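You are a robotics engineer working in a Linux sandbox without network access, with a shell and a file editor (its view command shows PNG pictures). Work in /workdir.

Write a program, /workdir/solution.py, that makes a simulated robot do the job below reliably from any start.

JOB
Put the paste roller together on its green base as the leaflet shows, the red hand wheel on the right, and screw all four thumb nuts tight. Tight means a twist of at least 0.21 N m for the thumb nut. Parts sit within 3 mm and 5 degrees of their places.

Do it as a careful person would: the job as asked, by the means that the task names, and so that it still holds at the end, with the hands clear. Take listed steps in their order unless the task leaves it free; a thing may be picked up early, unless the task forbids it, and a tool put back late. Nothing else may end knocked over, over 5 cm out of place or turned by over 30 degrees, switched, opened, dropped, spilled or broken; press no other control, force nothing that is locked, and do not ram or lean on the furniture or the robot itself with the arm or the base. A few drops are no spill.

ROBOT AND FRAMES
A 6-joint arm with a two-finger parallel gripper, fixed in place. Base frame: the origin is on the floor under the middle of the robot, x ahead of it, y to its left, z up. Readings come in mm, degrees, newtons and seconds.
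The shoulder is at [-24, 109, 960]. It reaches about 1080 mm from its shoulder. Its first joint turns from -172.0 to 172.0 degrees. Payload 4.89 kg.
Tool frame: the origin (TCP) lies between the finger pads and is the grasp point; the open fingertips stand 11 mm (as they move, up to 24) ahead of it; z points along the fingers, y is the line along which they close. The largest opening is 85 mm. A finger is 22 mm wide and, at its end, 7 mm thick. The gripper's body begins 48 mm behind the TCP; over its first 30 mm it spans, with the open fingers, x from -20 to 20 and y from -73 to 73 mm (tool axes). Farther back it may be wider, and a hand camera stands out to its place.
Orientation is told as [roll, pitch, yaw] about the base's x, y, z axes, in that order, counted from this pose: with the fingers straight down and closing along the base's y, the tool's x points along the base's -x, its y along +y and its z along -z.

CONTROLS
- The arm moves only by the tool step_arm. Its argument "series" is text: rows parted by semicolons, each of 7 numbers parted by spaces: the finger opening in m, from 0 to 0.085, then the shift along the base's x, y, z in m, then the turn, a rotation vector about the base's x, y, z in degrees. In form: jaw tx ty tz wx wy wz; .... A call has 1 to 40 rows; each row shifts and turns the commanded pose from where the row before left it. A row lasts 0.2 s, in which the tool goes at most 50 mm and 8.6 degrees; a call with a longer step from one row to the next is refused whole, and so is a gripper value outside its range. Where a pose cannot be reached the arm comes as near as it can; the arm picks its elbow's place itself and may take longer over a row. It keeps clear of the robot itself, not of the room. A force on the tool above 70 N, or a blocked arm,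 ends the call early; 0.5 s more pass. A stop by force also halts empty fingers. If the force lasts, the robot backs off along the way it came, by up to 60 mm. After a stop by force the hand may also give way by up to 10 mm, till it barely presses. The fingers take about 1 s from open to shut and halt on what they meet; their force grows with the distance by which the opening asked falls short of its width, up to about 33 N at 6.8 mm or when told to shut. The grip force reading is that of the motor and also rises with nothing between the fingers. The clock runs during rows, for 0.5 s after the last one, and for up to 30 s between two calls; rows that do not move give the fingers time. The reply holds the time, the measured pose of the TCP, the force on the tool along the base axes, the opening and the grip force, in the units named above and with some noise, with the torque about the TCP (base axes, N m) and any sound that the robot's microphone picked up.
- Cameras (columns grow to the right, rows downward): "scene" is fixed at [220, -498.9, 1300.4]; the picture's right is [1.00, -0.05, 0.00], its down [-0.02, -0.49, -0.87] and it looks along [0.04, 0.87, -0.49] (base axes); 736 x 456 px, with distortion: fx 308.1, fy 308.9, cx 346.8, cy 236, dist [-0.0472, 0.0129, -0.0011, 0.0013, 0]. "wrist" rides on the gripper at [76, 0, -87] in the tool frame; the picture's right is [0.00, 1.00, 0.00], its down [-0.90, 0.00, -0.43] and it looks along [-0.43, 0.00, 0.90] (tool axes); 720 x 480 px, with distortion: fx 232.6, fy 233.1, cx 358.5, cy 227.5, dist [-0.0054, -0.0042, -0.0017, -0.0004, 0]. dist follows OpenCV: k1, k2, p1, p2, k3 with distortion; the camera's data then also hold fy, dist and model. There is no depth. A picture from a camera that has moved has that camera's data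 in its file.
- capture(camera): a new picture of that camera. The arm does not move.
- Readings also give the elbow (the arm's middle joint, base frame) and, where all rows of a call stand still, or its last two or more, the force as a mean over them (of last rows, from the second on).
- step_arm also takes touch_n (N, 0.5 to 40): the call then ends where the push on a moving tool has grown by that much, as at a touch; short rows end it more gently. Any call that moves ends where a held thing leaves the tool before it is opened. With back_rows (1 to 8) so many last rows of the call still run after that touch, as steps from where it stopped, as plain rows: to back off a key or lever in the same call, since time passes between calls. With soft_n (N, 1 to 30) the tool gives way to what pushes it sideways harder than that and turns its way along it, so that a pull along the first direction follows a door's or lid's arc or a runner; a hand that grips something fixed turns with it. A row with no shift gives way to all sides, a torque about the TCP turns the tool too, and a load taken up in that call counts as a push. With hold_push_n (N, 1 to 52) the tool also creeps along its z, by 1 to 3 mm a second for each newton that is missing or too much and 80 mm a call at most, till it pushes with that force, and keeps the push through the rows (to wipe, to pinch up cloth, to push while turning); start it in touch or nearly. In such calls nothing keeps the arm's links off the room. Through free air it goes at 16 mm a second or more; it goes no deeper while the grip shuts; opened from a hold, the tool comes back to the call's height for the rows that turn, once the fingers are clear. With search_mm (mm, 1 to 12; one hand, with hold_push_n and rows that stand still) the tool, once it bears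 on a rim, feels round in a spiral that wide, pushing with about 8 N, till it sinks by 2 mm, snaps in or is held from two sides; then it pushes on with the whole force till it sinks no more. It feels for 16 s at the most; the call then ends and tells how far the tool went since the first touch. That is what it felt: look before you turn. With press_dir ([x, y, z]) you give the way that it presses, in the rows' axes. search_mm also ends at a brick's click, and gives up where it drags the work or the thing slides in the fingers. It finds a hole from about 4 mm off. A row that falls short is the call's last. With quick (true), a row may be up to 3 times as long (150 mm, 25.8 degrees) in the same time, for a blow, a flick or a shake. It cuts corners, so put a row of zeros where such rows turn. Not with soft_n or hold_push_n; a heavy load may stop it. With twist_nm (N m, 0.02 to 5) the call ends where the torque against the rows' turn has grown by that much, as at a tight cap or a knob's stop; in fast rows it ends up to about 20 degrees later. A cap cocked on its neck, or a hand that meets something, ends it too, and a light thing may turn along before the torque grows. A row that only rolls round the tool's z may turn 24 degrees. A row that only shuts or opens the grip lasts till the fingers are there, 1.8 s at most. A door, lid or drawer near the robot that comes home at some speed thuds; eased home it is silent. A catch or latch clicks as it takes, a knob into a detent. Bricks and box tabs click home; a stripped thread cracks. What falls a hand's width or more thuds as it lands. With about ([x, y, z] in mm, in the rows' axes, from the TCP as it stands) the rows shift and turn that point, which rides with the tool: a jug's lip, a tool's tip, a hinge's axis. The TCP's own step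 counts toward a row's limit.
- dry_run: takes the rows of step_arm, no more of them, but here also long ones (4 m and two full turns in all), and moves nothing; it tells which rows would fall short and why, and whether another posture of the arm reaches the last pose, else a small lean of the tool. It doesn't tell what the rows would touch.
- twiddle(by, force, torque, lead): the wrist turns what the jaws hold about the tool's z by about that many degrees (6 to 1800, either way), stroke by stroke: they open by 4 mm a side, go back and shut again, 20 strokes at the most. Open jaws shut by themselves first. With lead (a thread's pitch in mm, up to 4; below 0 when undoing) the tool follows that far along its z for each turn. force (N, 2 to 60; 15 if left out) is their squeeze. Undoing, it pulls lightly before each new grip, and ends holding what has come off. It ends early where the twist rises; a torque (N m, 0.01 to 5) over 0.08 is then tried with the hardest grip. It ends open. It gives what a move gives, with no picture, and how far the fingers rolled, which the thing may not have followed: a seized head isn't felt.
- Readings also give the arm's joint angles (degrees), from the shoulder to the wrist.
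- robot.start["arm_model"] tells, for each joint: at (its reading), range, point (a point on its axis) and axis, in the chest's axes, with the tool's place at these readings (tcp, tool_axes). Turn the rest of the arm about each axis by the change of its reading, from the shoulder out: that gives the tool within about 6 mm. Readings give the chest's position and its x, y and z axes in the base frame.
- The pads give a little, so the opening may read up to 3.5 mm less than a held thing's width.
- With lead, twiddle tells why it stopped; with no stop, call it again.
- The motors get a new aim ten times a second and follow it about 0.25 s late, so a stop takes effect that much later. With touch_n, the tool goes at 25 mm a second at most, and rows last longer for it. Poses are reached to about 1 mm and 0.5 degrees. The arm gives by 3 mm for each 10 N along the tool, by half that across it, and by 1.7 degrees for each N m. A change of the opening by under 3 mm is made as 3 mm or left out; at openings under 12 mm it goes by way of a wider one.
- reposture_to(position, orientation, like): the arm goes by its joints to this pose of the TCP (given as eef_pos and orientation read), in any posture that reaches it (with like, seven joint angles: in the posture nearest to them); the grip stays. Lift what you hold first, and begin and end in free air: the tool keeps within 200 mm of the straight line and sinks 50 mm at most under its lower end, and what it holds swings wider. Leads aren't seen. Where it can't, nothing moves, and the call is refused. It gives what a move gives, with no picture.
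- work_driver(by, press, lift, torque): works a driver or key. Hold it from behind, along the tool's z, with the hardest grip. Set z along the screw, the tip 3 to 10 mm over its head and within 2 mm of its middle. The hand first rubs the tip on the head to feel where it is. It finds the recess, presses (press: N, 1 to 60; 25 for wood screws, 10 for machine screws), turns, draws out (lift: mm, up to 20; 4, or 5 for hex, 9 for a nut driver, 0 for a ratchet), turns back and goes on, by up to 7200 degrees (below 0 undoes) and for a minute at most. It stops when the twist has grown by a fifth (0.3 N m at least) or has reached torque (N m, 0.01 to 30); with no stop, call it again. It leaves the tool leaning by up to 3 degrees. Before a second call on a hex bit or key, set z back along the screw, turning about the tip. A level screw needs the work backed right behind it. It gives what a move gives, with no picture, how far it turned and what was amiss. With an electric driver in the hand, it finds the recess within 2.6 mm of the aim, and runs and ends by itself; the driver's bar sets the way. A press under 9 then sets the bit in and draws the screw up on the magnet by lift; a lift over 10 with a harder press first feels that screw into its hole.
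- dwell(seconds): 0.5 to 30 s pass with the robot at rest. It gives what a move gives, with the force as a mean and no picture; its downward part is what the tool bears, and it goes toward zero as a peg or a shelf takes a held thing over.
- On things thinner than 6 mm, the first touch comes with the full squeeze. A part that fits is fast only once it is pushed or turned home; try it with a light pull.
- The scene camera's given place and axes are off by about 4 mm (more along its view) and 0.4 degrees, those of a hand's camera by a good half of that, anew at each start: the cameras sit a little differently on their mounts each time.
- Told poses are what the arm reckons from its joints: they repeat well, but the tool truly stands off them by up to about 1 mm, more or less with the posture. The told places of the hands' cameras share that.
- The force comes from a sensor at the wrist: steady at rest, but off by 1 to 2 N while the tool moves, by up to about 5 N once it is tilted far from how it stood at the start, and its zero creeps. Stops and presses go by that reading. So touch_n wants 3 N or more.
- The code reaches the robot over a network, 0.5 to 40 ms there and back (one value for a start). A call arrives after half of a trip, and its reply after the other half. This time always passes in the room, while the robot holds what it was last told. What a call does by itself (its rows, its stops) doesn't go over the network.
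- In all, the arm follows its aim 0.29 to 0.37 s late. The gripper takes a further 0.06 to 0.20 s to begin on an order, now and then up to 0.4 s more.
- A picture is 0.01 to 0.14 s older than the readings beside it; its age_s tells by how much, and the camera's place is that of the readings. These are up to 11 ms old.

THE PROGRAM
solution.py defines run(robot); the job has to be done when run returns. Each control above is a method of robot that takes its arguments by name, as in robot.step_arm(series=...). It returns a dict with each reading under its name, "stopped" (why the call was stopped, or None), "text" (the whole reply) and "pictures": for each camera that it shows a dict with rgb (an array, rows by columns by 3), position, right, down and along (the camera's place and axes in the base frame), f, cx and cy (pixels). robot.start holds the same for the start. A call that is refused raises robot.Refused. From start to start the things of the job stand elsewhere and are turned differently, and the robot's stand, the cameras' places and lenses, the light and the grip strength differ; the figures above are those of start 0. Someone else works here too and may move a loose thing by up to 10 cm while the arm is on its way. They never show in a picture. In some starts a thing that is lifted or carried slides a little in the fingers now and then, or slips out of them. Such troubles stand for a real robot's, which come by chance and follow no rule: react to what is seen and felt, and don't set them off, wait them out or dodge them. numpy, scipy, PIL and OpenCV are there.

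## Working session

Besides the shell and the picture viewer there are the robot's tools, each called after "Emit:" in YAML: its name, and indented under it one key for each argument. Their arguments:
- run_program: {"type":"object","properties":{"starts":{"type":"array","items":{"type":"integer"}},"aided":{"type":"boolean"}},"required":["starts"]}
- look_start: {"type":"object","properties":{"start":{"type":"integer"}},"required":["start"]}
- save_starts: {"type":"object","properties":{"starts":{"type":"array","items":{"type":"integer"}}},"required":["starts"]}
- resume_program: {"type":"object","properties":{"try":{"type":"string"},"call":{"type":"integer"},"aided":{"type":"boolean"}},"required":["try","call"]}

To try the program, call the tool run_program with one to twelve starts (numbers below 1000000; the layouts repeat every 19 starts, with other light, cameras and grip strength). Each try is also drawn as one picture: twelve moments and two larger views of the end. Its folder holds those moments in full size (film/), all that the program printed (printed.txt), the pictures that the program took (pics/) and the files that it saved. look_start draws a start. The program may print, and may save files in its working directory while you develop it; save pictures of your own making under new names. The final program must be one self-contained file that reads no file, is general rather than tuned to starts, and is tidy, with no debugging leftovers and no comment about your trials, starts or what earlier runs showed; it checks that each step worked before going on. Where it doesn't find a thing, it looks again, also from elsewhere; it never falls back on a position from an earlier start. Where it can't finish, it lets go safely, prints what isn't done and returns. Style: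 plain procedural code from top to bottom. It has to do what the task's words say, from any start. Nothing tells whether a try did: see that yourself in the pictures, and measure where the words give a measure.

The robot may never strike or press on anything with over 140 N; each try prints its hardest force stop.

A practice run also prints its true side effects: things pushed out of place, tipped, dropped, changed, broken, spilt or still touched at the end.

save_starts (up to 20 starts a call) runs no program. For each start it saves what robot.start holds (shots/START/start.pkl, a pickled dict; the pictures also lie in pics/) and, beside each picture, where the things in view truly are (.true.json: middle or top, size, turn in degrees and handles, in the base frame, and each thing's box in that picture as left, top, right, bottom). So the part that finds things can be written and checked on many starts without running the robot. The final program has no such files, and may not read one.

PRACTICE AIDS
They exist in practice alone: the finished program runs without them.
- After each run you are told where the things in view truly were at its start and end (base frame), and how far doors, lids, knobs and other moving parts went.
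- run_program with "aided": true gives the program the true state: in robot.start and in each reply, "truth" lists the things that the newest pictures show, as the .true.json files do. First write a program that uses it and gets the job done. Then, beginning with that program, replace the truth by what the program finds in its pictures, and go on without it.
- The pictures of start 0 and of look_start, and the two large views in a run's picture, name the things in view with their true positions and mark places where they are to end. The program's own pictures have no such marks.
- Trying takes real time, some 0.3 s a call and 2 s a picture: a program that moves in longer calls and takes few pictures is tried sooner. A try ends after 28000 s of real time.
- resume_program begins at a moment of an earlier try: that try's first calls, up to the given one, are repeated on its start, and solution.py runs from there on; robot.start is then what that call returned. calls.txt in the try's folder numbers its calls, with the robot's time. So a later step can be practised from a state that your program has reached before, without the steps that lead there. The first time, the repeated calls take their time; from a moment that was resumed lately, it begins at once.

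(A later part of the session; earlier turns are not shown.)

```bash
cd /workdir && wc -l src/*.py && cat src/a_geom.py src/b_see.py
```

```text
  189 src/a_geom.py
  152 src/b_see.py
  163 src/c_find.py
  149 src/d_move.py
  109 src/e_survey.py
  152 src/f_pick.py
  262 src/g_work.py
 1176 total
"""Assembles the paste roller. Lengths are in mm, angles in degrees, poses are 4 x 4 matrices.

The "hand" frame sits at the TCP: z points up the fingers, y is the closing line, the camera is at -x.
A "thing" is a dict with a kind (a key of SHAPES) and a pose.
"""
import itertools

import cv2
import numpy as np
from scipy.ndimage import binary_fill_holes
from scipy.optimize import least_squares
from scipy.spatial.transform import Rotation

S = {}  # the robot and all that is known about the bench


# ---------------------------------------------------------------- poses

def pose(x=0.0, y=0.0, z=0.0, yaw=0.0, pitch=0.0, roll=0.0):
    T = np.eye(4)
    T[:3, :3] = Rotation.from_euler('ZYX', [yaw, pitch, roll], degrees=True).as_matrix()
    T[:3, 3] = x, y, z
    return T


def nudge(q):
    """The pose for a shift q[:3] and a rotation vector q[3:6]."""
    T = np.eye(4)
    T[:3, :3] = cv2.Rodrigues(np.radians(np.array(q[3:6], float)))[0]
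    T[:3, 3] = q[:3]
    return T


def inv(T):
    return np.linalg.inv(T)


def apply(T, points):
    return np.asarray(points, float) @ T[:3, :3].T + T[:3, 3]


def angles(T):
    """Yaw, pitch and roll of a pose."""
    return np.degrees([np.arctan2(T[1, 0], T[0, 0]), np.arcsin(np.clip(-T[2, 0], -1, 1)),
                       np.arctan2(T[2, 1], T[2, 2])])


def rotvec(R):
    return Rotation.from_matrix(R[:3, :3]).as_rotvec(degrees=True)


def raised(T, dz):
    return nudge([0, 0, dz, 0, 0, 0]) @ T


def wrap(angle, period=360.0):
    return (angle + period / 2) % period - period / 2


def unit(v):
    return v / (np.linalg.norm(v, axis=-1, keepdims=True) + 1e-12)


def apart(A, B):
    return np.linalg.norm(A[:3, 3] - B[:3, 3])


# ---------------------------------------------------------------- shapes of the parts

def prism(outline, lo, hi, axis=2, smooth=False):
    """A convex solid: an anticlockwise outline drawn out along an axis, as face planes and edges."""
    order = [(k - axis + 2) % 3 for k in range(3)]
    a = np.array(outline, float)
    b = np.roll(a, -1, 0)
    side = np.c_[unit(np.c_[b[:, 1] - a[:, 1], a[:, 0] - b[:, 0]]), np.zeros(len(a))][:, order]
    up = np.eye(3)[axis]
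    low, high = (np.c_[a, np.full(len(a), h)][:, order] for h in (lo, hi))
    edges = []
    for k in range(len(a)):
        after = (k + 1) % len(a)
        edges += [(low[k], low[after], -up, side[k], False), (high[k], high[after], up, side[k], False),
                  (low[k], high[k], side[k - 1], side[k], smooth)]
    corners = np.vstack([low, high])
    middle = corners.mean(0)
    return {'normals': np.vstack([side, up, -up]), 'limits': np.r_[(side * low).sum(1), hi, -lo], 'edges': edges,
            'corners': corners, 'middle': middle, 'radius': np.linalg.norm(corners - middle, axis=1).max()}


def box(x0, x1, y0, y1, z0, z1):
    (x0, x1), (y0, y1) = sorted((x0, x1)), sorted((y0, y1))
    return prism([(x0, y0), (x1, y0), (x1, y1), (x0, y1)], z0, z1)


def ring(u, v, radius, sides):
    turn = np.arange(sides) * 2 * np.pi / sides
    return np.c_[u + radius * np.cos(turn), v + radius * np.sin(turn)]


def rod(u, v, radius, lo, hi, axis=2):
    return prism(ring(u, v, radius, 32 if radius > 10 else 16), min(lo, hi), max(lo, hi), axis, True)


def outside(solid, points):
    """About how far the points lie outside a solid; below zero inside it."""
    return (points @ solid['normals'].T - solid['limits']).max(-1)


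def shape(solids, bores=(), spacing=3.0, lowest=-99.0):
    """A part's solids, with points on its edges and its bores' rims; those above `lowest` show best when it is upright."""
    rows = []
    for solid in solids:
        for a, b, n1, n2, smooth in solid['edges']:
            length = np.linalg.norm(b - a)
            count = max(1, int(length / spacing))
            rows += [np.r_[a + (b - a) * (k + 0.5) / count, (b - a) / length, n1, n2, smooth] for k in range(count)]
    rows = np.array(rows)
    for solid, sign in itertools.product(solids, (0.1, -0.1)):
        rows = rows[outside(solid, rows[:, :3] + sign * (rows[:, 6:9] - rows[:, 9:12])) > -1e-6]
    rows = list(rows)
    for x, y, z, radius, up in bores:
        rows += [np.r_[x + radius * c, y + radius * s, z, -s, c, 0, 0, 0, up, 0, 0, up, 0] for c, s in ring(0, 0, 1, 16)]
    rows = np.array(rows)
    return {'solids': solids, 'points': rows[:, :3], 'along': rows[:, 3:6], 'n1': rows[:, 6:9], 'n2': rows[:, 9:12],
            'smooth': rows[:, 12] > 0, 'upper': rows[:, 2] > lowest,
            'corners': np.vstack([solid['corners'] for solid in solids])}


SIDES = (-1, 1)
CORNERS = list(itertools.product(SIDES, SIDES))
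AXLE = [rod(0, 0, 6, -107.6, 107.6, 0)] + [rod(0, 0, 8.5, 78 * s, 82.6 * s, 0) for s in SIDES]
SHAPES = {
    'base': shape([box(-124.8, 124.8, -89.4, 64.7, 0, 15.5)]
                  + [rod(95 * a, 38 * b, 3.9, 15.5, 128.5) for a, b in CORNERS]
                  + [rod(55 * s, -76.6, 5.8, 15.5, 45) for s in SIDES], spacing=4, lowest=13),
    'trough': shape([box(-65, 65, 26.3 * s, 29 * s, 0, 28) for s in SIDES]
                    + [box(62.3 * s, 65 * s, -29, 29, 0, 28) for s in SIDES] + [box(-65, 65, -29, 29, 0, 3)], lowest=27),
    'cheek': shape([box(-6.6, 6.6, -11, 11, 0, 30)] + [box(22.4 * s, 29.6 * s, -11, 11, 0, 35.5) for s in SIDES]
                   + [box(a * s, b * s, -11, 11, 0, 82) for s in SIDES for a, b in ((6.6, 22.4), (29.6, 52))],
                   [(38 * s, 0, 82, 4.8, 1) for s in SIDES], lowest=10),
    'feed plate': shape([box(-83, 83, 22, 28, 0, 6), box(-104, 104, 22, 28, 6, 24), box(-75, 75, -28, 28, 24, 27),
                         box(-75, 75, -28, -24, 0, 24)], lowest=23.5),
    'scraper': shape([box(-83, 83, -3, 3, 0, 6), box(-104, 104, -3, 3, 6, 24)]),
    'drum': shape([rod(0, 0, 22, -55, 55, 0), rod(0, 0, 27.5, 115, 125, 0), rod(0, 0, 6, 107.6, 115, 0)] + AXLE),
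    'block': shape([box(-11.7, 11.7, -6, 6, 0, 25)] + [box(11.7 * s, 15 * s, -12, 12, 4, 21) for s in SIDES],
                   spacing=1.5, lowest=6),
    'roller': shape([rod(0, 0, 15, -55, 55, 0)] + AXLE),
    'bridge': shape([box(-52, 52, -11, 11, 0, 12)], [(38 * s, 0, 12, 4.8, 1) for s in SIDES], lowest=11.5),
    'nut': shape([prism(ring(0, 0, 14.2, 10), 0, 15.3)], [(0, 0, 15.3, 4.2, 1), (0, 0, 0, 4.2, -1)], spacing=2, lowest=14.5),
    'open pads': shape([box(-11, 10.8, 42.6 * s, 49.2 * s, -10.1, 27.4) for s in SIDES], spacing=1.5),
    'rack': shape([box(58 * s, 68 * s, -70, 100, -32, 2) for s in SIDES]),
    'carton': shape([box(-25, 25, -47, 47, 0, 131.5), box(-34, 34, -63, 63, 0, 27), box(-50, 50, -74, 74, 0, 14)],
                    lowest=130),
    'leaflet': shape([prism([(0, 0), (10, 0), (160, 260), (150, 260)], -210, 210, 0)], spacing=8),
}
COLOURS = {  # bounds of log(red / green), of log(blue / green) and of log(green / white)
    'green': (-0.8, -0.12, -0.4, 0.08, -9, 9), 'blue': (-0.8, -0.06, 0.22, 1.2, -9, 9),
    'brass': (-0.05, 0.36, -2.0, -0.42, -9, 9), 'orange': (0.56, 1.1, -0.8, -0.15, -9, 9),
    'red': (0.6, 2.0, -0.2, 0.3, -9, 9), 'grey': (-0.1, 0.13, -0.2, 0.12, -9, 9),
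    'black': (-0.1, 0.15, -0.2, 0.12, -9, -0.35), 'tan': (0.0, 0.22, -0.8, -0.3, -9, 9),
}
LOOKS = {  # a thing's colours, the height of its telling cross-section, and the turn that brings it onto itself
    'base': (['green'], 13, 360), 'trough': (['grey'], 27, 180), 'cheek': (['green'], 81, 180),
    'feed plate': (['grey'], 26, 360), 'scraper': (['blue'], 22, 180), 'drum': (['grey', 'red'], 0, 360),
    'block': (['brass'], 20, 180), 'roller': (['orange'], 10, 180), 'bridge': (['grey'], 11, 180),
    'nut': (['black'], 14, 36), 'carton': (['tan'], 129, 180), 'leaflet': (['grey'], 1, 360),
}
ON_TABLE = (9, 9, 0.6, 0.01, 0.01, 15)  # how far a guess at a resting thing's pose may be off
IN_HAND = (3, 0.2, 3, 0.1, 3, 0.2)  # the same for a part between the fingers
TIGHT = 0.21  # N m
TRAVEL_HEIGHT, CARRY_HEIGHT = 150, 38  # above the table, of the empty hand and of a part
PITCH, RUN_DOWN = 1.25, 7  # the studs' thread, and how far a nut goes down it
STEPS = (  # the leaflet's order: the part, its seat on the base, and how far above the seat it begins to engage
    [('trough', pose(0, 0, 16), 6)] + [('cheek', pose(95 * s, 0, 16, 90), 113) for s in SIDES]
    + [('feed plate', pose(0, -51, 45), 53), ('scraper', pose(0, 26, 45), 53), ('drum', pose(0, 0, 52), 55)]
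    + [('block', pose(95 * s, 0, 58), 40) for s in SIDES] + [('roller', pose(0, 0, 89), 18)]
    + [('bridge', pose(95 * s, 0, 98, 90), 31) for s in SIDES]
    + [('nut', pose(95 * a, 38 * b, 110 + RUN_DOWN), 12) for a, b in CORNERS])
GRIPS = {  # a part's width, the heights on it for the fingertips, and how far off its middle it may be taken
    'trough': (58, (8, 17), 30), 'cheek': (22, (54, 64), 15), 'feed plate': (56, (9, 17), 50),
    'scraper': (6, (7,), 40), 'drum': (44, (-9,), 30), 'block': (30, (13,), 0), 'roller': (30, (-11,), 30),
    'bridge': (22, (2.5,), 12), 'nut': (27, (3,), 0),
}
LET_GO = {'drum': 34, 'block': 12}  # the fingers may find no room nearer than this to the seat
EITHER_WAY_UP = ('block', 'bridge', 'nut')
FALLEN = {  # the pitch and roll at which a part may lie on the table, other than as it is laid out
    'trough': [(0, 90), (0, 180), (90, 0)], 'cheek': [(0, 90), (0, 180), (90, 0)], 'feed plate': [(0, 180)],
    'scraper': [(0, 90), (0, 180)], 'drum': [(-1.8, 0)], 'block': [(0, 90), (90, 0)], 'roller': [(0, 0)],
    'bridge': [(0, 90)], 'nut': [(0, 90)],
}


# ---------------------------------------------------------------- pictures and edge fitting

def hand_solids(jaw):
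    """Solids round the body, the fingers at this opening and, last, the camera and the wrist, in the hand frame."""
    y, z = jaw / 2, -tip_depth(jaw)
    solids = [box(-13, 13, -23, 23, 50, 70), box(-30, 30, -36, 36, 62, 100), box(-38, 38, -38, 38, 100, 185),
              box(28, 53, -22, 22, 80, 118)]
    inner = [(y + 1, z + 39), (y + 14, z + 39), (y + 14, z + 49), (20, 81), (7, 73)]
    outer = [(y + 14, z + 41), (y + 29, z + 45), (y + 33, z + 51), (61 + y / 5, 72 + y / 2), (48, 72 + y / 2)]
    for s in SIDES:
        solids += [box(-11, 11, y * s, (y + 7) * s, z, z + 40), box(-8, 8, y * s, (y + 13) * s, z + 6, z + 40),
                   prism(np.multiply(inner, [s, 1])[::s], -19.5, 19.5, 0), prism(np.multiply(outer, [s, 1])[::s], -14, 14, 0)]
    return solids + [box(-100, -64, -15, 15, 80, 113), rod(0, 0, 62, 185, 305)]


def tip_depth(jaw):
    """How far the fingertips stand below the TCP at this opening."""
    return np.sqrt(57.15 ** 2 - (jaw / 2 - 5) ** 2) - 32.6


def make_view(picture, hand, jaw):
    K = np.array([[picture['f'], 0, picture['cx']], [0, picture.get('fy', picture['f']), picture['cy']], [0, 0, 1]])
    size = picture['rgb'].shape[1::-1]
    maps = cv2.initUndistortRectifyMap(K, np.array(picture.get('dist', [0] * 5), float), None, K, size, cv2.CV_32FC1)
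    rgb = cv2.remap(np.asarray(picture['rgb'], np.float32), *maps, cv2.INTER_CUBIC, borderMode=cv2.BORDER_REPLICATE)
    return {'rgb': np.maximum(cv2.GaussianBlur(rgb, (0, 0), 0.6), 0), 'K': K, 'size': np.array(size), 'hand': hand,
            'fingers': hand_solids(jaw)[:-2]}


def camera(view):
    return view['hand'] @ S['mount']


def project(view, points):
    C = camera(view)
    local = (points - C[:3, 3]) @ C[:3, :3]
    return local[..., :2] / np.maximum(local[..., 2:], 1e-3) * np.diag(view['K'])[:2] + view['K'][:2, 2]


def sample(image, pixels):
    flat = np.ascontiguousarray(pixels, np.float32).reshape(len(pixels), -1, 2)
    values = cv2.remap(image, flat, None, cv2.INTER_LINEAR, borderMode=cv2.BORDER_REPLICATE)
    return values.reshape(pixels.shape[:-1] + image.shape[2:])


def hidden(solids, T, eye, points, grow):
    """Which points have one of the solids, grown by a margin, between themselves and the eye."""
    eye, points = apply(inv(T), eye), apply(inv(T), points)
    rays, blocked = points - eye, np.zeros(len(points), bool)
    ways = unit(rays)
    for solid in solids:
        to_solid = solid['middle'] - eye
        near = np.flatnonzero(to_solid @ to_solid - (ways @ to_solid) ** 2 < (solid['radius'] + 2 * abs(grow)) ** 2)
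        if len(near):
            slope = rays[near] @ solid['normals'].T + 1e-9
            t = (solid['limits'] + grow - solid['normals'] @ eye) / slope
            blocked[near] |= np.where(slope < 0, t, 0).max(1, initial=0) < np.where(slope > 0, t, 1).min(1, initial=1)
    return blocked


def in_sight(view, points, others):
    """Which points show in the view, past the gripper and the other things."""
    pixels, eye = project(view, points), camera(view)[:3, 3]
    seen = ((pixels > 6) & (pixels < view['size'] - 7)).all(1)
    seen[seen] = ~hidden(view['fingers'], view['hand'], eye, points[seen], 1.0)
    for other in others:
        seen[seen] = ~hidden(SHAPES[other['kind']]['solids'], other['pose'], eye, points[seen], 0.8)
    return seen


def visible_edges(view, kind, T, others):
    """Indices of a part's edge points that the view shows."""
    part, eye = SHAPES[kind], camera(view)[:3, 3]
    to_eye = apply(inv(T), eye) - part['points']
    front1, front2 = (to_eye * part['n1']).sum(1) > 0, (to_eye * part['n2']).sum(1) > 0
    end_on = abs((unit(to_eye) * part['along']).sum(1)) > 0.97
    facing = np.where(part['smooth'], front1 != front2, front1 | front2)
    index = np.flatnonzero(facing & ~end_on & (part['upper'] | (T[2, 2] < 0.97)))
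    points = apply(T, (part['points'] + 0.05 * (part['n1'] + part['n2']))[index])
    return index[in_sight(view, points, others) & ~hidden(part['solids'], T, eye, points, -0.01)]


def edge_pixels(view, kind, T, index):
    """Where edge points fall in the picture, with the directions along and across the edges."""
    part = SHAPES[kind]
    pixels = project(view, apply(T, part['points'][index]))
    along = unit(project(view, apply(T, part['points'][index] + 0.5 * part['along'][index])) - pixels)
    return pixels, along, along[:, ::-1] * [1, -1]


def find_edges(view, kind, T, index, reach):
    """For each edge point the picture's edge within `reach` pixels: its plane through the camera and a weight."""
    pixels, along, across = edge_pixels(view, kind, T, index)
    steps = np.arange(-reach - 1, reach + 1.1, 0.5)
    grid = (pixels[:, None, None] + steps[None, :, None, None] * across[:, None, None]
            + np.arange(-1.5, 2)[None, None, :, None] * along[:, None, None])
    profile = sample(view['rgb'], grid).mean(2)
    slope = np.linalg.norm(profile[:, 2:] - profile[:, :-2], axis=2)
    before, middle, after = slope[:, :-2], slope[:, 1:-1], slope[:, 2:]
    merit = ((middle >= before) & (middle >= after)) * np.sqrt(middle) * np.exp(-(steps[2:-2] / reach) ** 2)
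    rows, best = np.arange(len(index)), merit.argmax(1)
    a, b, c = before[rows, best], middle[rows, best], after[rows, best]
    offset = steps[2:-2][best] + np.clip(0.25 * (a - c) / (a - 2 * b + c - 1e-6), -0.5, 0.5)
    weight = np.clip(b / (1.5 + 0.03 * profile.mean((1, 2))) - 0.6, 0, 1) * (merit[rows, best] > 0)
    line = np.c_[across, -(across * pixels).sum(1) - offset]
    return line @ view['K'], weight


def edge_errors(in_camera, points, planes):
    """Distances in pixels of edge points from the edges found for them."""
    local = apply(in_camera, points)
    return (local * planes).sum(1) / local[:, 2]


def fit(group, views, slack, others=(), reaches=(4, 2.5, 1.5), frame=None):
    """Fits a rigid group of things to the edges in the views.

    `slack` tells how far it may be off along and about the axes of `frame` (level axes at the first thing if None).
    Returns the first thing's new pose, the share of the edges that agree with it, and their number.
    """
    frame = pose(*group[0]['pose'][:3, 3]) if frame is None else frame
    q, stiffness = np.zeros(6), 1 / np.array(slack, float) ** 2
    shown = [(view, thing['kind'], inv(frame) @ thing['pose'],
              visible_edges(view, thing['kind'], thing['pose'], [o for o in [*group, *others] if o is not thing]))
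             for view in views for thing in group]
    shown = [entry for entry in shown if len(entry[3]) > 3]
    if not shown:
        return group[0]['pose'], 0.0, 0
    for reach in reaches:
        found = [(inv(camera(view)), apply(T, SHAPES[kind]['points'][index]),
                  *find_edges(view, kind, frame @ nudge(q) @ T, index, reach)) for view, kind, T, index in shown]
        for _ in range(4):
            H, g, agree = np.diag(stiffness), stiffness * q, []
            for to_camera, points, planes, weight in found:
                A = to_camera @ frame @ nudge(q)
                error = edge_errors(A, points, planes)
                pull = planes @ A[:3, :3] / apply(A, points)[:, 2:]
                J = np.c_[pull, np.radians(np.cross(points, pull))]
                w = 10 / np.sqrt(len(error)) * weight / (1 + (3 * error / reach) ** 2)
                H, g = H + J.T @ (J * w[:, None]), g + J.T @ (w * error)
                agree.append(weight * (abs(error) < 0.8))
            q = q - np.linalg.solve(H, g)
    agree = np.concatenate(agree)
    return frame @ nudge(q) @ inv(frame) @ group[0]['pose'], float(agree.mean()), len(agree)


def best_fit(thing, starts, views, slack, frame=None):
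    """The best of the fits of a thing that begin at these poses; of equal ones, the first."""
    fits = [fit([{**thing, 'pose': T}], views, slack, besides(thing), (6, 4, 2.5, 1.5), frame) for T in starts]
    return max(fits, key=lambda result: result[1] - 0.005 * apart(result[0], starts[0]))
```

```bash
cd /workdir && cat src/c_find.py src/d_move.py src/e_survey.py
```

```text
# ---------------------------------------------------------------- finding things

def tint(rgb):
    """Colours in the terms of COLOURS."""
    return np.log((rgb + 4) / S['white']) @ np.array([[1, 0, 0], [-1, -1, 1], [0, 1, 0]], np.float32)


def balance_white(view):
    """Takes the camera's white from the bright, nearly grey pixels of a view."""
    S['white'] = 1
    pixels = view['rgb'].reshape(-1, 3)
    pixels = pixels[(pixels[:, 1] > np.median(pixels[:, 1])) & (pixels.max(1) < 245)]
    for width in (0.3, 0.15, 0.08):
        S['white'] = np.median(pixels[abs(tint(pixels)[:, :2]).max(1) < width], 0) + 4


def likeness(rgb, kind):
    """From 0 to 1: how well colours suit a kind of thing."""
    tints = tint(rgb)
    inside = [np.minimum(tints - COLOURS[name][::2], COLOURS[name][1::2] - tints).min(-1) for name in LOOKS[kind][0]]
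    return np.clip(0.5 + np.max(inside, 0) / 0.08, 0, 1)


def colour_map(views, kind, grid):
    """The likeness at a grid of places, as a mean over the views that show them."""
    points = grid.reshape(-1, 3)
    total, weights = np.zeros(len(points)), np.full(len(points), 1e-7)
    for view in views:
        weight = in_sight(view, points, ()) / ((points - camera(view)[:3, 3]) ** 2).sum(1)
        total += weight * likeness(sample(view['rgb'], project(view, grid)), kind).ravel()
        weights += weight
    return (total / weights).reshape(grid.shape[:2]).astype(np.float32)


def level_grid(x, y, z, half, cell):
    steps = np.arange(-int(half / cell), int(half / cell) + 1) * cell
    return np.stack(np.broadcast_arrays(x + steps[:, None], y + steps[None, :], z), -1)


def guesses(views, kind, rest, around, half, count):
    """Poses, as (contrast, pose), at which a thing's cross-section stands out by its colour.

    `rest` is the thing's pose when it rests unturned at the origin of the table top.
    """
    corners = apply(rest, SHAPES[kind]['corners'])
    radius = np.hypot(corners[:, 0], corners[:, 1]).max()
    level = min(rest[2, 3] + LOOKS[kind][1], corners[:, 2].max() - 1) if rest[2, 2] > 0.9 else corners[:, 2].max() - 4
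    cell, step = (2.0 if radius < 130 else 4.0), np.clip(300 / radius, 3, 12)
    period = LOOKS[kind][2] if abs(rest[2, 2]) > 0.9 else 360
    grid = level_grid(*around[:2], S['table'] + level, half + radius + 12, cell)
    within = abs(grid[..., :2] - around[:2]).max(-1) < half
    colours, patch, peaks = colour_map(views, kind, grid), level_grid(0, 0, level, radius + 12, cell), []
    for yaw in np.arange(0, period - 1, step):
        local = apply(inv(pose(yaw=yaw) @ rest), patch)
        gap = np.min([outside(solid, local) for solid in SHAPES[kind]['solids']
                      if apply(rest, solid['corners'])[:, 2].max() > level], 0)
        body = binary_fill_holes(gap < 0)
        rim = (gap > 2) & (gap < 9) & ~body
        contrast = cv2.filter2D(colours, -1, body / body.sum() - rim / rim.sum(), borderType=cv2.BORDER_CONSTANT)
        tops = (contrast >= cv2.dilate(contrast, np.ones((9, 9)))) & (contrast > 0.15) & within
        peaks += [(contrast[i, j], *grid[i, j, :2], yaw) for i, j in np.argwhere(tops)]
    kept = []
    for peak in sorted(peaks, reverse=True):
        if len(kept) < count and all(np.hypot(peak[1] - x, peak[2] - y) > radius / 2
                                     or abs(wrap(peak[3] - yaw, period)) > period / 5 for _, x, y, yaw in kept):
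            kept.append(peak)
    return [(contrast, pose(x, y, S['table'], yaw) @ rest) for contrast, x, y, yaw in kept]


def overlap(a, b):
    """Whether two things would take up the same room."""
    middles = [apply(inv(two['pose']) @ one['pose'], [solid['middle'] for solid in SHAPES[one['kind']]['solids']])
               for one, two in ((a, b), (b, a))]
    return any(outside(solid, points).min() < 3 for points, thing in zip(middles, (b, a))
               for solid in SHAPES[thing['kind']]['solids'])


def detect(views, kind, rests, around, half, others, count=1):
    """Up to `count` things of a kind within `half` mm of a place, found by colour and confirmed by their edges."""
    fits = []
    for rest in rests:
        for contrast, T in guesses(views, kind, rest, around, half, 3 + 5 * count):
            nearest = sorted(views, key=lambda view: apart(camera(view), T))[:6]
            T, share, edges = fit([{'kind': kind, 'pose': T}], nearest, ON_TABLE, others, (6, 4, 2.5, 1.5))
            if share > 0.4 and edges > 30:
                fits.append({'kind': kind, 'pose': T, 'score': share * np.sqrt(contrast)})
    found = []
    for thing in sorted(fits, key=lambda thing: -thing['score']):
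        if len(found) < count and thing['score'] > 0.2 and not any(overlap(thing, other) for other in found + others):
            found.append(thing)
    return found


def credit(views, kind, T, slack, others):
    """Fits a guess at a part's pose. Returns how well its edges and colours bear it out, and the fitted pose."""
    part = SHAPES[kind]
    others = [other for other in others if other['kind'] in ('base', 'leaflet') or apart(other['pose'], T) < 220]
    T, share, edges = fit([{'kind': kind, 'pose': T}], views, slack, others, (6, 4, 2.5, 1.5),
                          pose(*apply(T, middle_of(kind))))
    inner = apply(T, part['points'] - 1.5 * (part['n1'] + part['n2']))[::max(1, len(part['points']) // 100)]
    buried = inner[:, 2] < S['table'] - 1
    for other in others:
        local = apply(inv(other['pose']), inner)
        for solid in SHAPES[other['kind']]['solids'] * (other['kind'] != 'rack'):
            buried |= outside(solid, local) < -0.5
    shown = np.concatenate([likeness(sample(view['rgb'], project(view, inner)), kind)[in_sight(view, inner, others)]
                            for view in views])
    colour = shown.sum() / (len(shown) + 0.1 * len(inner) * len(views))
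    return share * edges / (edges + 15) * np.sqrt(colour) * max(0, 1 - 3 * buried.mean()), T


def hunt(views, kind, seeds, others):
    """The best (credit, pose) for a part that may lie anyhow, by trying changes to the best poses so far."""
    random, centre = np.random.default_rng(0), pose(*middle_of(kind))
    size = np.ptp(SHAPES[kind]['corners'], axis=0)
    spread = np.r_[8, 8, 8, np.minimum(30, 1000 / np.maximum(np.roll(size, 1), np.roll(size, 2)))]
    pool = []
    for scale in (1, 1, 1, 0.7, 0.7, 0.4, 0.4, 0):
        ranked = sorted(pool + [credit(views, kind, T, (6,) * 6, others) for T in seeds], key=lambda entry: -entry[0])
        pool = []
        for score, T in ranked:
            if len(pool) < 6 and all(apart(T @ centre, other @ centre) > 6 for _, other in pool):
                pool.append((score, T))
        seeds = [T @ centre @ nudge(random.normal(size=6) * spread * scale) @ inv(centre)
                 for (_, T), count in zip(pool, (16, 10, 6, 6, 4, 4)) for _ in range(count)]
    return max(pool, key=lambda entry: entry[0], default=(0, None))


def calibrate(views, things):
    """Refines the camera's mount, the table's height and the things' poses till views with open fingers all agree."""
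    def state(q):
        moves = [nudge([x, y, q[6], 0, 0, turn]) for x, y, turn in q[7:].reshape(-1, 3)]
        return S['mount'] @ nudge(q[:6]), [thing['pose'] @ move for thing, move in zip(things, moves)]

    def errors(q):
        mount, poses = state(q)
        return np.concatenate([weight * edge_errors(inv(hand @ mount) @ (poses + [hand])[k], points, planes)
                               for k, hand, points, planes, weight in found] + [0.05 * q])

    for reach in (9, 5, 3, 2, 1.5):
        found = []
        for view in views:
            shown = [(view, thing['kind'], thing['pose'], besides(thing)) for thing in things]
            for k, (seen, kind, T, others) in enumerate(shown + [({**view, 'fingers': []}, 'open pads', view['hand'], [])]):
                index = visible_edges(seen, kind, T, others)[::2]
                if len(index) > 3 and apart(camera(view), T) < 380 and (reach < 5 or k < len(things)):
                    found.append((k, view['hand'], SHAPES[kind]['points'][index], *find_edges(view, kind, T, index, reach)))
        q = least_squares(errors, np.zeros(7 + 3 * len(things)), loss='cauchy', f_scale=reach / 4, max_nfev=12).x
        S['mount'], poses = state(q)
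        S['table'] += q[6]
        for thing, T in zip(things, poses):
            thing['pose'] = T


def besides(*things):
    return [other for other in S['things'] if not any(other is thing for thing in things)]


def middle_of(kind):
    corners = SHAPES[kind]['corners']
    return (corners.min(0) + corners.max(0)) / 2


# ---------------------------------------------------------------- moving the arm

def spare_reach(H):
    """How much the arm could still stretch with the hand at H."""
    wrist = H[:3, 3] + 242 * H[:3, 2] - S['shoulder']
    turn = np.arctan2(wrist[1], wrist[0]) - np.arcsin(134 / np.hypot(*wrist[:2]))
    sideways = np.array([-np.sin(turn), np.cos(turn), 0])
    return 809 - np.linalg.norm(wrist - 134 * sideways - 100 * unit(np.cross(sideways, H[:3, 2])))


def turned(T, vector, about=None):
    """The pose turned by a rotation vector in the base's axes, about a point or its own origin."""
    centre = pose(*(T[:3, 3] if about is None else about))
    return centre @ nudge([0, 0, 0, *vector]) @ inv(centre) @ T


def leaned(H):
    """The hand pose with the fingers pointing outward just so far that the arm reaches it."""
    axis = unit(np.cross(H[:3, 3] - S['shoulder'], [0, 0, 1]))
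    for _ in range(50):
        if spare_reach(H) >= 0:
            break
        H = turned(H, axis)
    return H


def unfold(H):
    """A hand pose as position, lean vector and turn about the fingers, in which moves are straight lines."""
    axis = np.cross([0, 0, 1], H[:3, 2])
    lean = unit(axis) * np.degrees(np.arctan2(np.linalg.norm(axis), H[2, 2]))
    return np.r_[H[:3, 3], lean, angles(turned(H, -lean))[0]]


def fold(q):
    return nudge(q) @ pose(yaw=q[6])


def note(reply):
    """Takes over the readings, and with them whether the part is still held."""
    S['reply'], S['width'] = reply, reply['grip_width']
    S['hand'] = pose(*reply['eef_pos'], *reply['orientation'][::-1])
    if S['held']:
        S['held']['pose'] = S['hand'] @ S['in hand']
        if abs(S['width'] - S['held width']) > 4:
            S['held'] = None


def move(*path, jaw=None, pace=40.0, still=0, **guard):
    """Takes the hand through poses, `pace` mm a row, then rests `still` rows. False if it was stopped on the way."""
    S['jaw'] = S['jaw'] if jaw is None else float(np.clip(jaw, 0, 85))
    aims, rows, spin = [S['aim']], [], 22 if guard.get('quick') else min(7, pace / 2)
    for goal in path:
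        a, b = unfold(aims[-1]), unfold(goal)
        count = int(np.ceil(max(np.linalg.norm(b[:3] - a[:3]) / pace, np.linalg.norm(b[3:] - a[3:]) / spin) - 0.01))
        aims += [fold(q) for q in np.linspace(a, b, count + 1)[1:]]
    for aim in aims[1:] + aims[-1:] * still:
        shift, turn = np.round(aim[:3, 3] - S['aim'][:3, 3], 1), np.round(rotvec(aim @ inv(S['aim'])), 2)
        S['aim'] = turned(pose(*shift) @ S['aim'], turn)  # the robot takes shifts in whole tenths of a millimetre
        rows.append(' '.join('%.4f' % value for value in (S['jaw'] / 1000, *shift / 1000, *turn)))
    for first in range(0, len(rows), 40):
        note(S['robot'].step_arm(series='; '.join(rows[first:first + 40]), **guard))
        if S['reply']['stopped']:
            S['aim'] = S['hand']
            return False
    return True


def renew_aim():
    """With the hand free and at rest: takes its measured pose for the commanded one if the two have come apart."""
    if apart(S['aim'], S['hand']) > 1.4 or np.linalg.norm(rotvec(S['aim'] @ inv(S['hand']))) > 0.8:
        S['aim'] = S['hand']


def look():
    """A view through the wrist camera; the arm has to be at rest."""
    return make_view(S['robot'].capture(camera='wrist')['pictures']['wrist'], S['hand'], S['width'])


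def hand_points(jaw):
    """Points on the surface of the hand."""
    points = []
    for solid in hand_solids(min(jaw, 85)):
        low, high = solid['corners'].min(0), solid['corners'].max(0)
        counts = np.ceil((high - low) / (5 if low[2] < 90 else 12)).astype(int) + 1
        grid = np.array(list(itertools.product(*map(np.linspace, low, high, counts))))
        points += [solid['corners'], grid[abs(outside(solid, grid) + 0.5) < 2]]
    return np.vstack(points)


def cells(points):
    """The cells of the bench's map under these points, as column and row."""
    return np.clip(np.round(points[:, :2] / 5 + [0, 160]), 0, 319).astype(np.int32)


def skyline(things):
    """A map of the bench with the height of the things, each widened by 15 mm."""
    heights = np.full((320, 320), S['table'], np.float32)
    solids = [apply(thing['pose'], solid['corners']) for thing in things for solid in SHAPES[thing['kind']]['solids']]
    for corners in sorted(solids, key=lambda corners: corners[:, 2].max()):
        cv2.fillConvexPoly(heights, cv2.convexHull(cells(corners)), float(corners[:, 2].max()))
    return cv2.dilate(heights, np.ones((7, 7)))


def route(stops, pace):
    """Hand poses along straight lines over the stops, as low as the hand and what it holds clear all things."""
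    line = [unfold(stops[0])]
    for stop in stops[1:]:
        way = unfold(stop) - line[-1]
        count = int(max(np.hypot(*way[:2]) / pace, np.linalg.norm(way[3:]) / 7) + 1)
        line += list(np.linspace(line[-1], line[-1] + way, count + 1)[1:])
    line, points = np.array(line), hand_points(S['jaw'] if S['held'] else 85)
    if S['held']:
        points = np.vstack([points, apply(S['in hand'], SHAPES[S['held']['kind']]['points'])])
    floor = np.maximum(skyline(besides(S['held'], *of_kind('leaflet'))) + (12 if S['held'] else 30),
                       S['table'] + (CARRY_HEIGHT if S['held'] else TRAVEL_HEIGHT))
    needed = []
    for q in line:
        there = apply(leaned(fold(q)), points)
        needed.append(q[2] + (floor[tuple(cells(there).T[::-1])] - there[:, 2]).max())
    needed[0], needed[-1] = max(needed[0], line[0, 2]), max(needed[-1], line[-1, 2])
    steps = np.arange(len(line))
    line[:, 2] = (needed - 1.7 * pace * abs(steps[:, None] - steps)).max(1)
    return [fold(q) for q in line]


def plumb(H, z):
    """Poses from H straight up or down to the height z, leaning where the arm has to."""
    rise = z - H[2, 3]
    return [leaned(raised(H, dz)) for dz in np.linspace(0, rise, int(abs(rise) / 40) + 2)[1:]]


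def travel(*stops, jaw=None):
    """Up, across over the stops and down to the last one, ending at rest; the opening changes on the way across."""
    pace, held = (20 if S['held'] else 40), S['held']
    across = route([S['aim'], *stops], pace)
    if not move(*plumb(S['aim'], across[0][2, 3]), pace=pace) or S['held'] is not held:
        return False
    renew_aim()
    path = [leaned(H) for H in across[1:]] + plumb(across[-1], stops[-1][2, 3])
    return move(*path, jaw=jaw, pace=pace, still=3) and S['held'] is held


def look_from(H):
    travel(H, jaw=85)
    if S['width'] < 83:
        move(still=3)
    return look()


# ---------------------------------------------------------------- surveying the bench

def find_base():
    """Finds the green base from high above, then calibrates the camera on it. Returns the views, or None."""
    for y in (100, -150, 350):
        view = look_from(pose(700, y, 1150))
        balance_white(view)
        tries = []
        for S['table'] in range(680, 820, 20):
            for contrast, T in guesses([view], 'base', pose(), np.array([800, y]), 350, 2):
                T, share, _ = fit([{'kind': 'base', 'pose': T}], [view], (20, 20, 20, 0.01, 0.01, 9), (), (6, 4, 2.5, 1.5))
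                tries.append((contrast * share, T))
        score, T = max(tries, key=lambda entry: entry[0], default=(0, None))
        if score > 0.25:
            S['base'] = {'kind': 'base', 'pose': T, 'placed': True}
            S['things'], S['table'] = [S['base']], T[2, 3]
            front = T @ pose(yaw=90)
            views = [view] + [look_from(front @ pose(*place)) for place in (
                (-15, 30, 190, 90), (20, 0, 200, 0, 15), (-15, 0, 190, 0, -20), (-15, -30, 190, -90))]
            calibrate(views, S['things'])
            return views
    return None


def bench_views(shift):
    """Views that cover the bench round the base, from places that lie `shift` mm off the usual ones."""
    middle = pose(*S['base']['pose'][:3, 3] + [-shift, shift, 240 - shift / 2])
    return [look_from(middle @ pose(x, y)) for x, y in ((10, -200), (0, -380), (-170, -300), (-190, 0), (-170, 260), (0, 260))]


def survey():
    """Finds the base, the parts and what stands near them. False if there is no base."""
    views = find_base()
    if not views:
        return False
    middle = S['base']['pose'][:3, 3]
    for shift in (0, 60):
        views += bench_views(shift)
        for kind in ('cheek', 'roller', 'drum', 'scraper', 'feed plate', 'trough', 'bridge', 'block', 'nut'):
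            count = sum(step[0] == kind for step in STEPS) - len(of_kind(kind))
            S['things'] += detect(views, kind, upright(kind), middle, 450, S['things'], count)
            if kind == 'bridge':
                calibrate(views, of_kind('base', 'cheek', 'feed plate', 'bridge'))
        if len(S['things']) > len(STEPS):
            break
    S['bench'] = cv2.convexHull(cells(np.array([thing['pose'][:3, 3] for thing in S['things']])))
    S['things'] += detect(views, 'carton', [pose()], middle, 560, S['things'], 2)
    S['things'] += detect(views, 'leaflet', [pose()], middle + [100, 0, 0], 200, S['things'])
    for roller, drum in zip(of_kind('roller'), of_kind('drum')):
        side = np.sign(apply(inv(roller['pose']), drum['pose'][:3, 3])[1])
        S['things'].append({'kind': 'rack', 'pose': roller['pose'] @ pose(yaw=90 - 90 * side)})
    return True


def of_kind(*kinds):
    return [thing for thing in S['things'] if thing['kind'] in kinds]


def upright(kind):
    """The poses in which a part waits the right way up, on the table or on the rack."""
    return [pose(z=z) for z in {'roller': [32], 'drum': [32], 'scraper': [10, 0]}.get(kind, [0])]


def resting(kind, turn):
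    """The pose of a part that rests, turned this way, with its middle over the origin of the table top."""
    return pose(*-apply(turn, middle_of(kind))[:2], -apply(turn, SHAPES[kind]['corners'])[:, 2].min()) @ turn


def righted(kind, T):
    """Of the poses in which a part looks as it does at T, the one nearest to upright."""
    centre = pose(*middle_of(kind))
    rolls = [-angles(T)[2]] if kind in ('drum', 'roller') else [0, 180 * (kind in EITHER_WAY_UP)]
    alike = [T @ centre @ pose(yaw=yaw, roll=roll) @ inv(centre) for roll in rolls for yaw in range(0, 360, LOOKS[kind][2])]
    return max(alike, key=lambda T: T[2, 2] + 0.01 * T[2, 1])


def locate(views, kind, around, half, seats):
    """The best (credit, pose) for a part within `half` mm of a place: on the table, on other things or at a seat."""
    rests = upright(kind) + [resting(kind, pose(pitch=pitch, roll=roll)) for pitch, roll in FALLEN[kind]]
    others, heights = S['things'], cv2.dilate(skyline(besides(*of_kind('leaflet'))), np.ones((9, 9))) - S['table']
    plain = [T for rest in rests for _, T in guesses(views, kind, rest, around, half, 8)] + seats[:1]
    perched = [T for rest, dz in itertools.product(rests, (12, 28, 50, 72, 98))
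               for _, T in guesses(views, kind, raised(rest, dz), around, half, 4)
               if heights[tuple(cells(T[None, :3, 3])[0, ::-1])] > dz - 10]
    best = max((credit(views, kind, T, ON_TABLE, others) for T in plain), key=lambda entry: entry[0])
    free = hunt(views, kind, [best[1]] + plain + perched + seats, others)
    log('locate', kind, best[0], best[1][:3, 3], angles(best[1]), free[0], free[1][:3, 3], angles(free[1]))
    return free if free[0] > 1.12 * best[0] else best


def find_again(kind, place, seats, doubts):
    """Looks for a part: from above a place, from all round it, then over the whole bench. None if it isn't found.

    The first `doubts` of these looks do not count as enough.
    """
    x, y = place[:2, 3]
    above, views = pose(min(x, S['base']['pose'][0, 3] + 10), y, S['table'] + 190), []
    for stage, spots in enumerate((((0, -55, 0, 30), (0, 55, 0, -30), (-45, 0, 0, 0)),
                                   ((-40, -150, 0, 0), (-120, 0, 0, 0), (-40, 150, 0, 0)), None)):
        views += [look_from(above @ pose(*spot)) for spot in spots] if spots else bench_views(30)
        mark('locate %s' % kind)
        score, T = locate(views, kind, place[:3, 3], (140, 260, 600)[stage], seats)
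        if score > (0.36 if kind == 'drum' else 0.48) - 0.05 * stage and stage >= min(doubts, 2):
            S['things'].append({'kind': kind, 'pose': righted(kind, T)})
            log('found', kind, apply(T, middle_of(kind)), angles(righted(kind, T)), score)
            return S['things'][-1]
    return None
```

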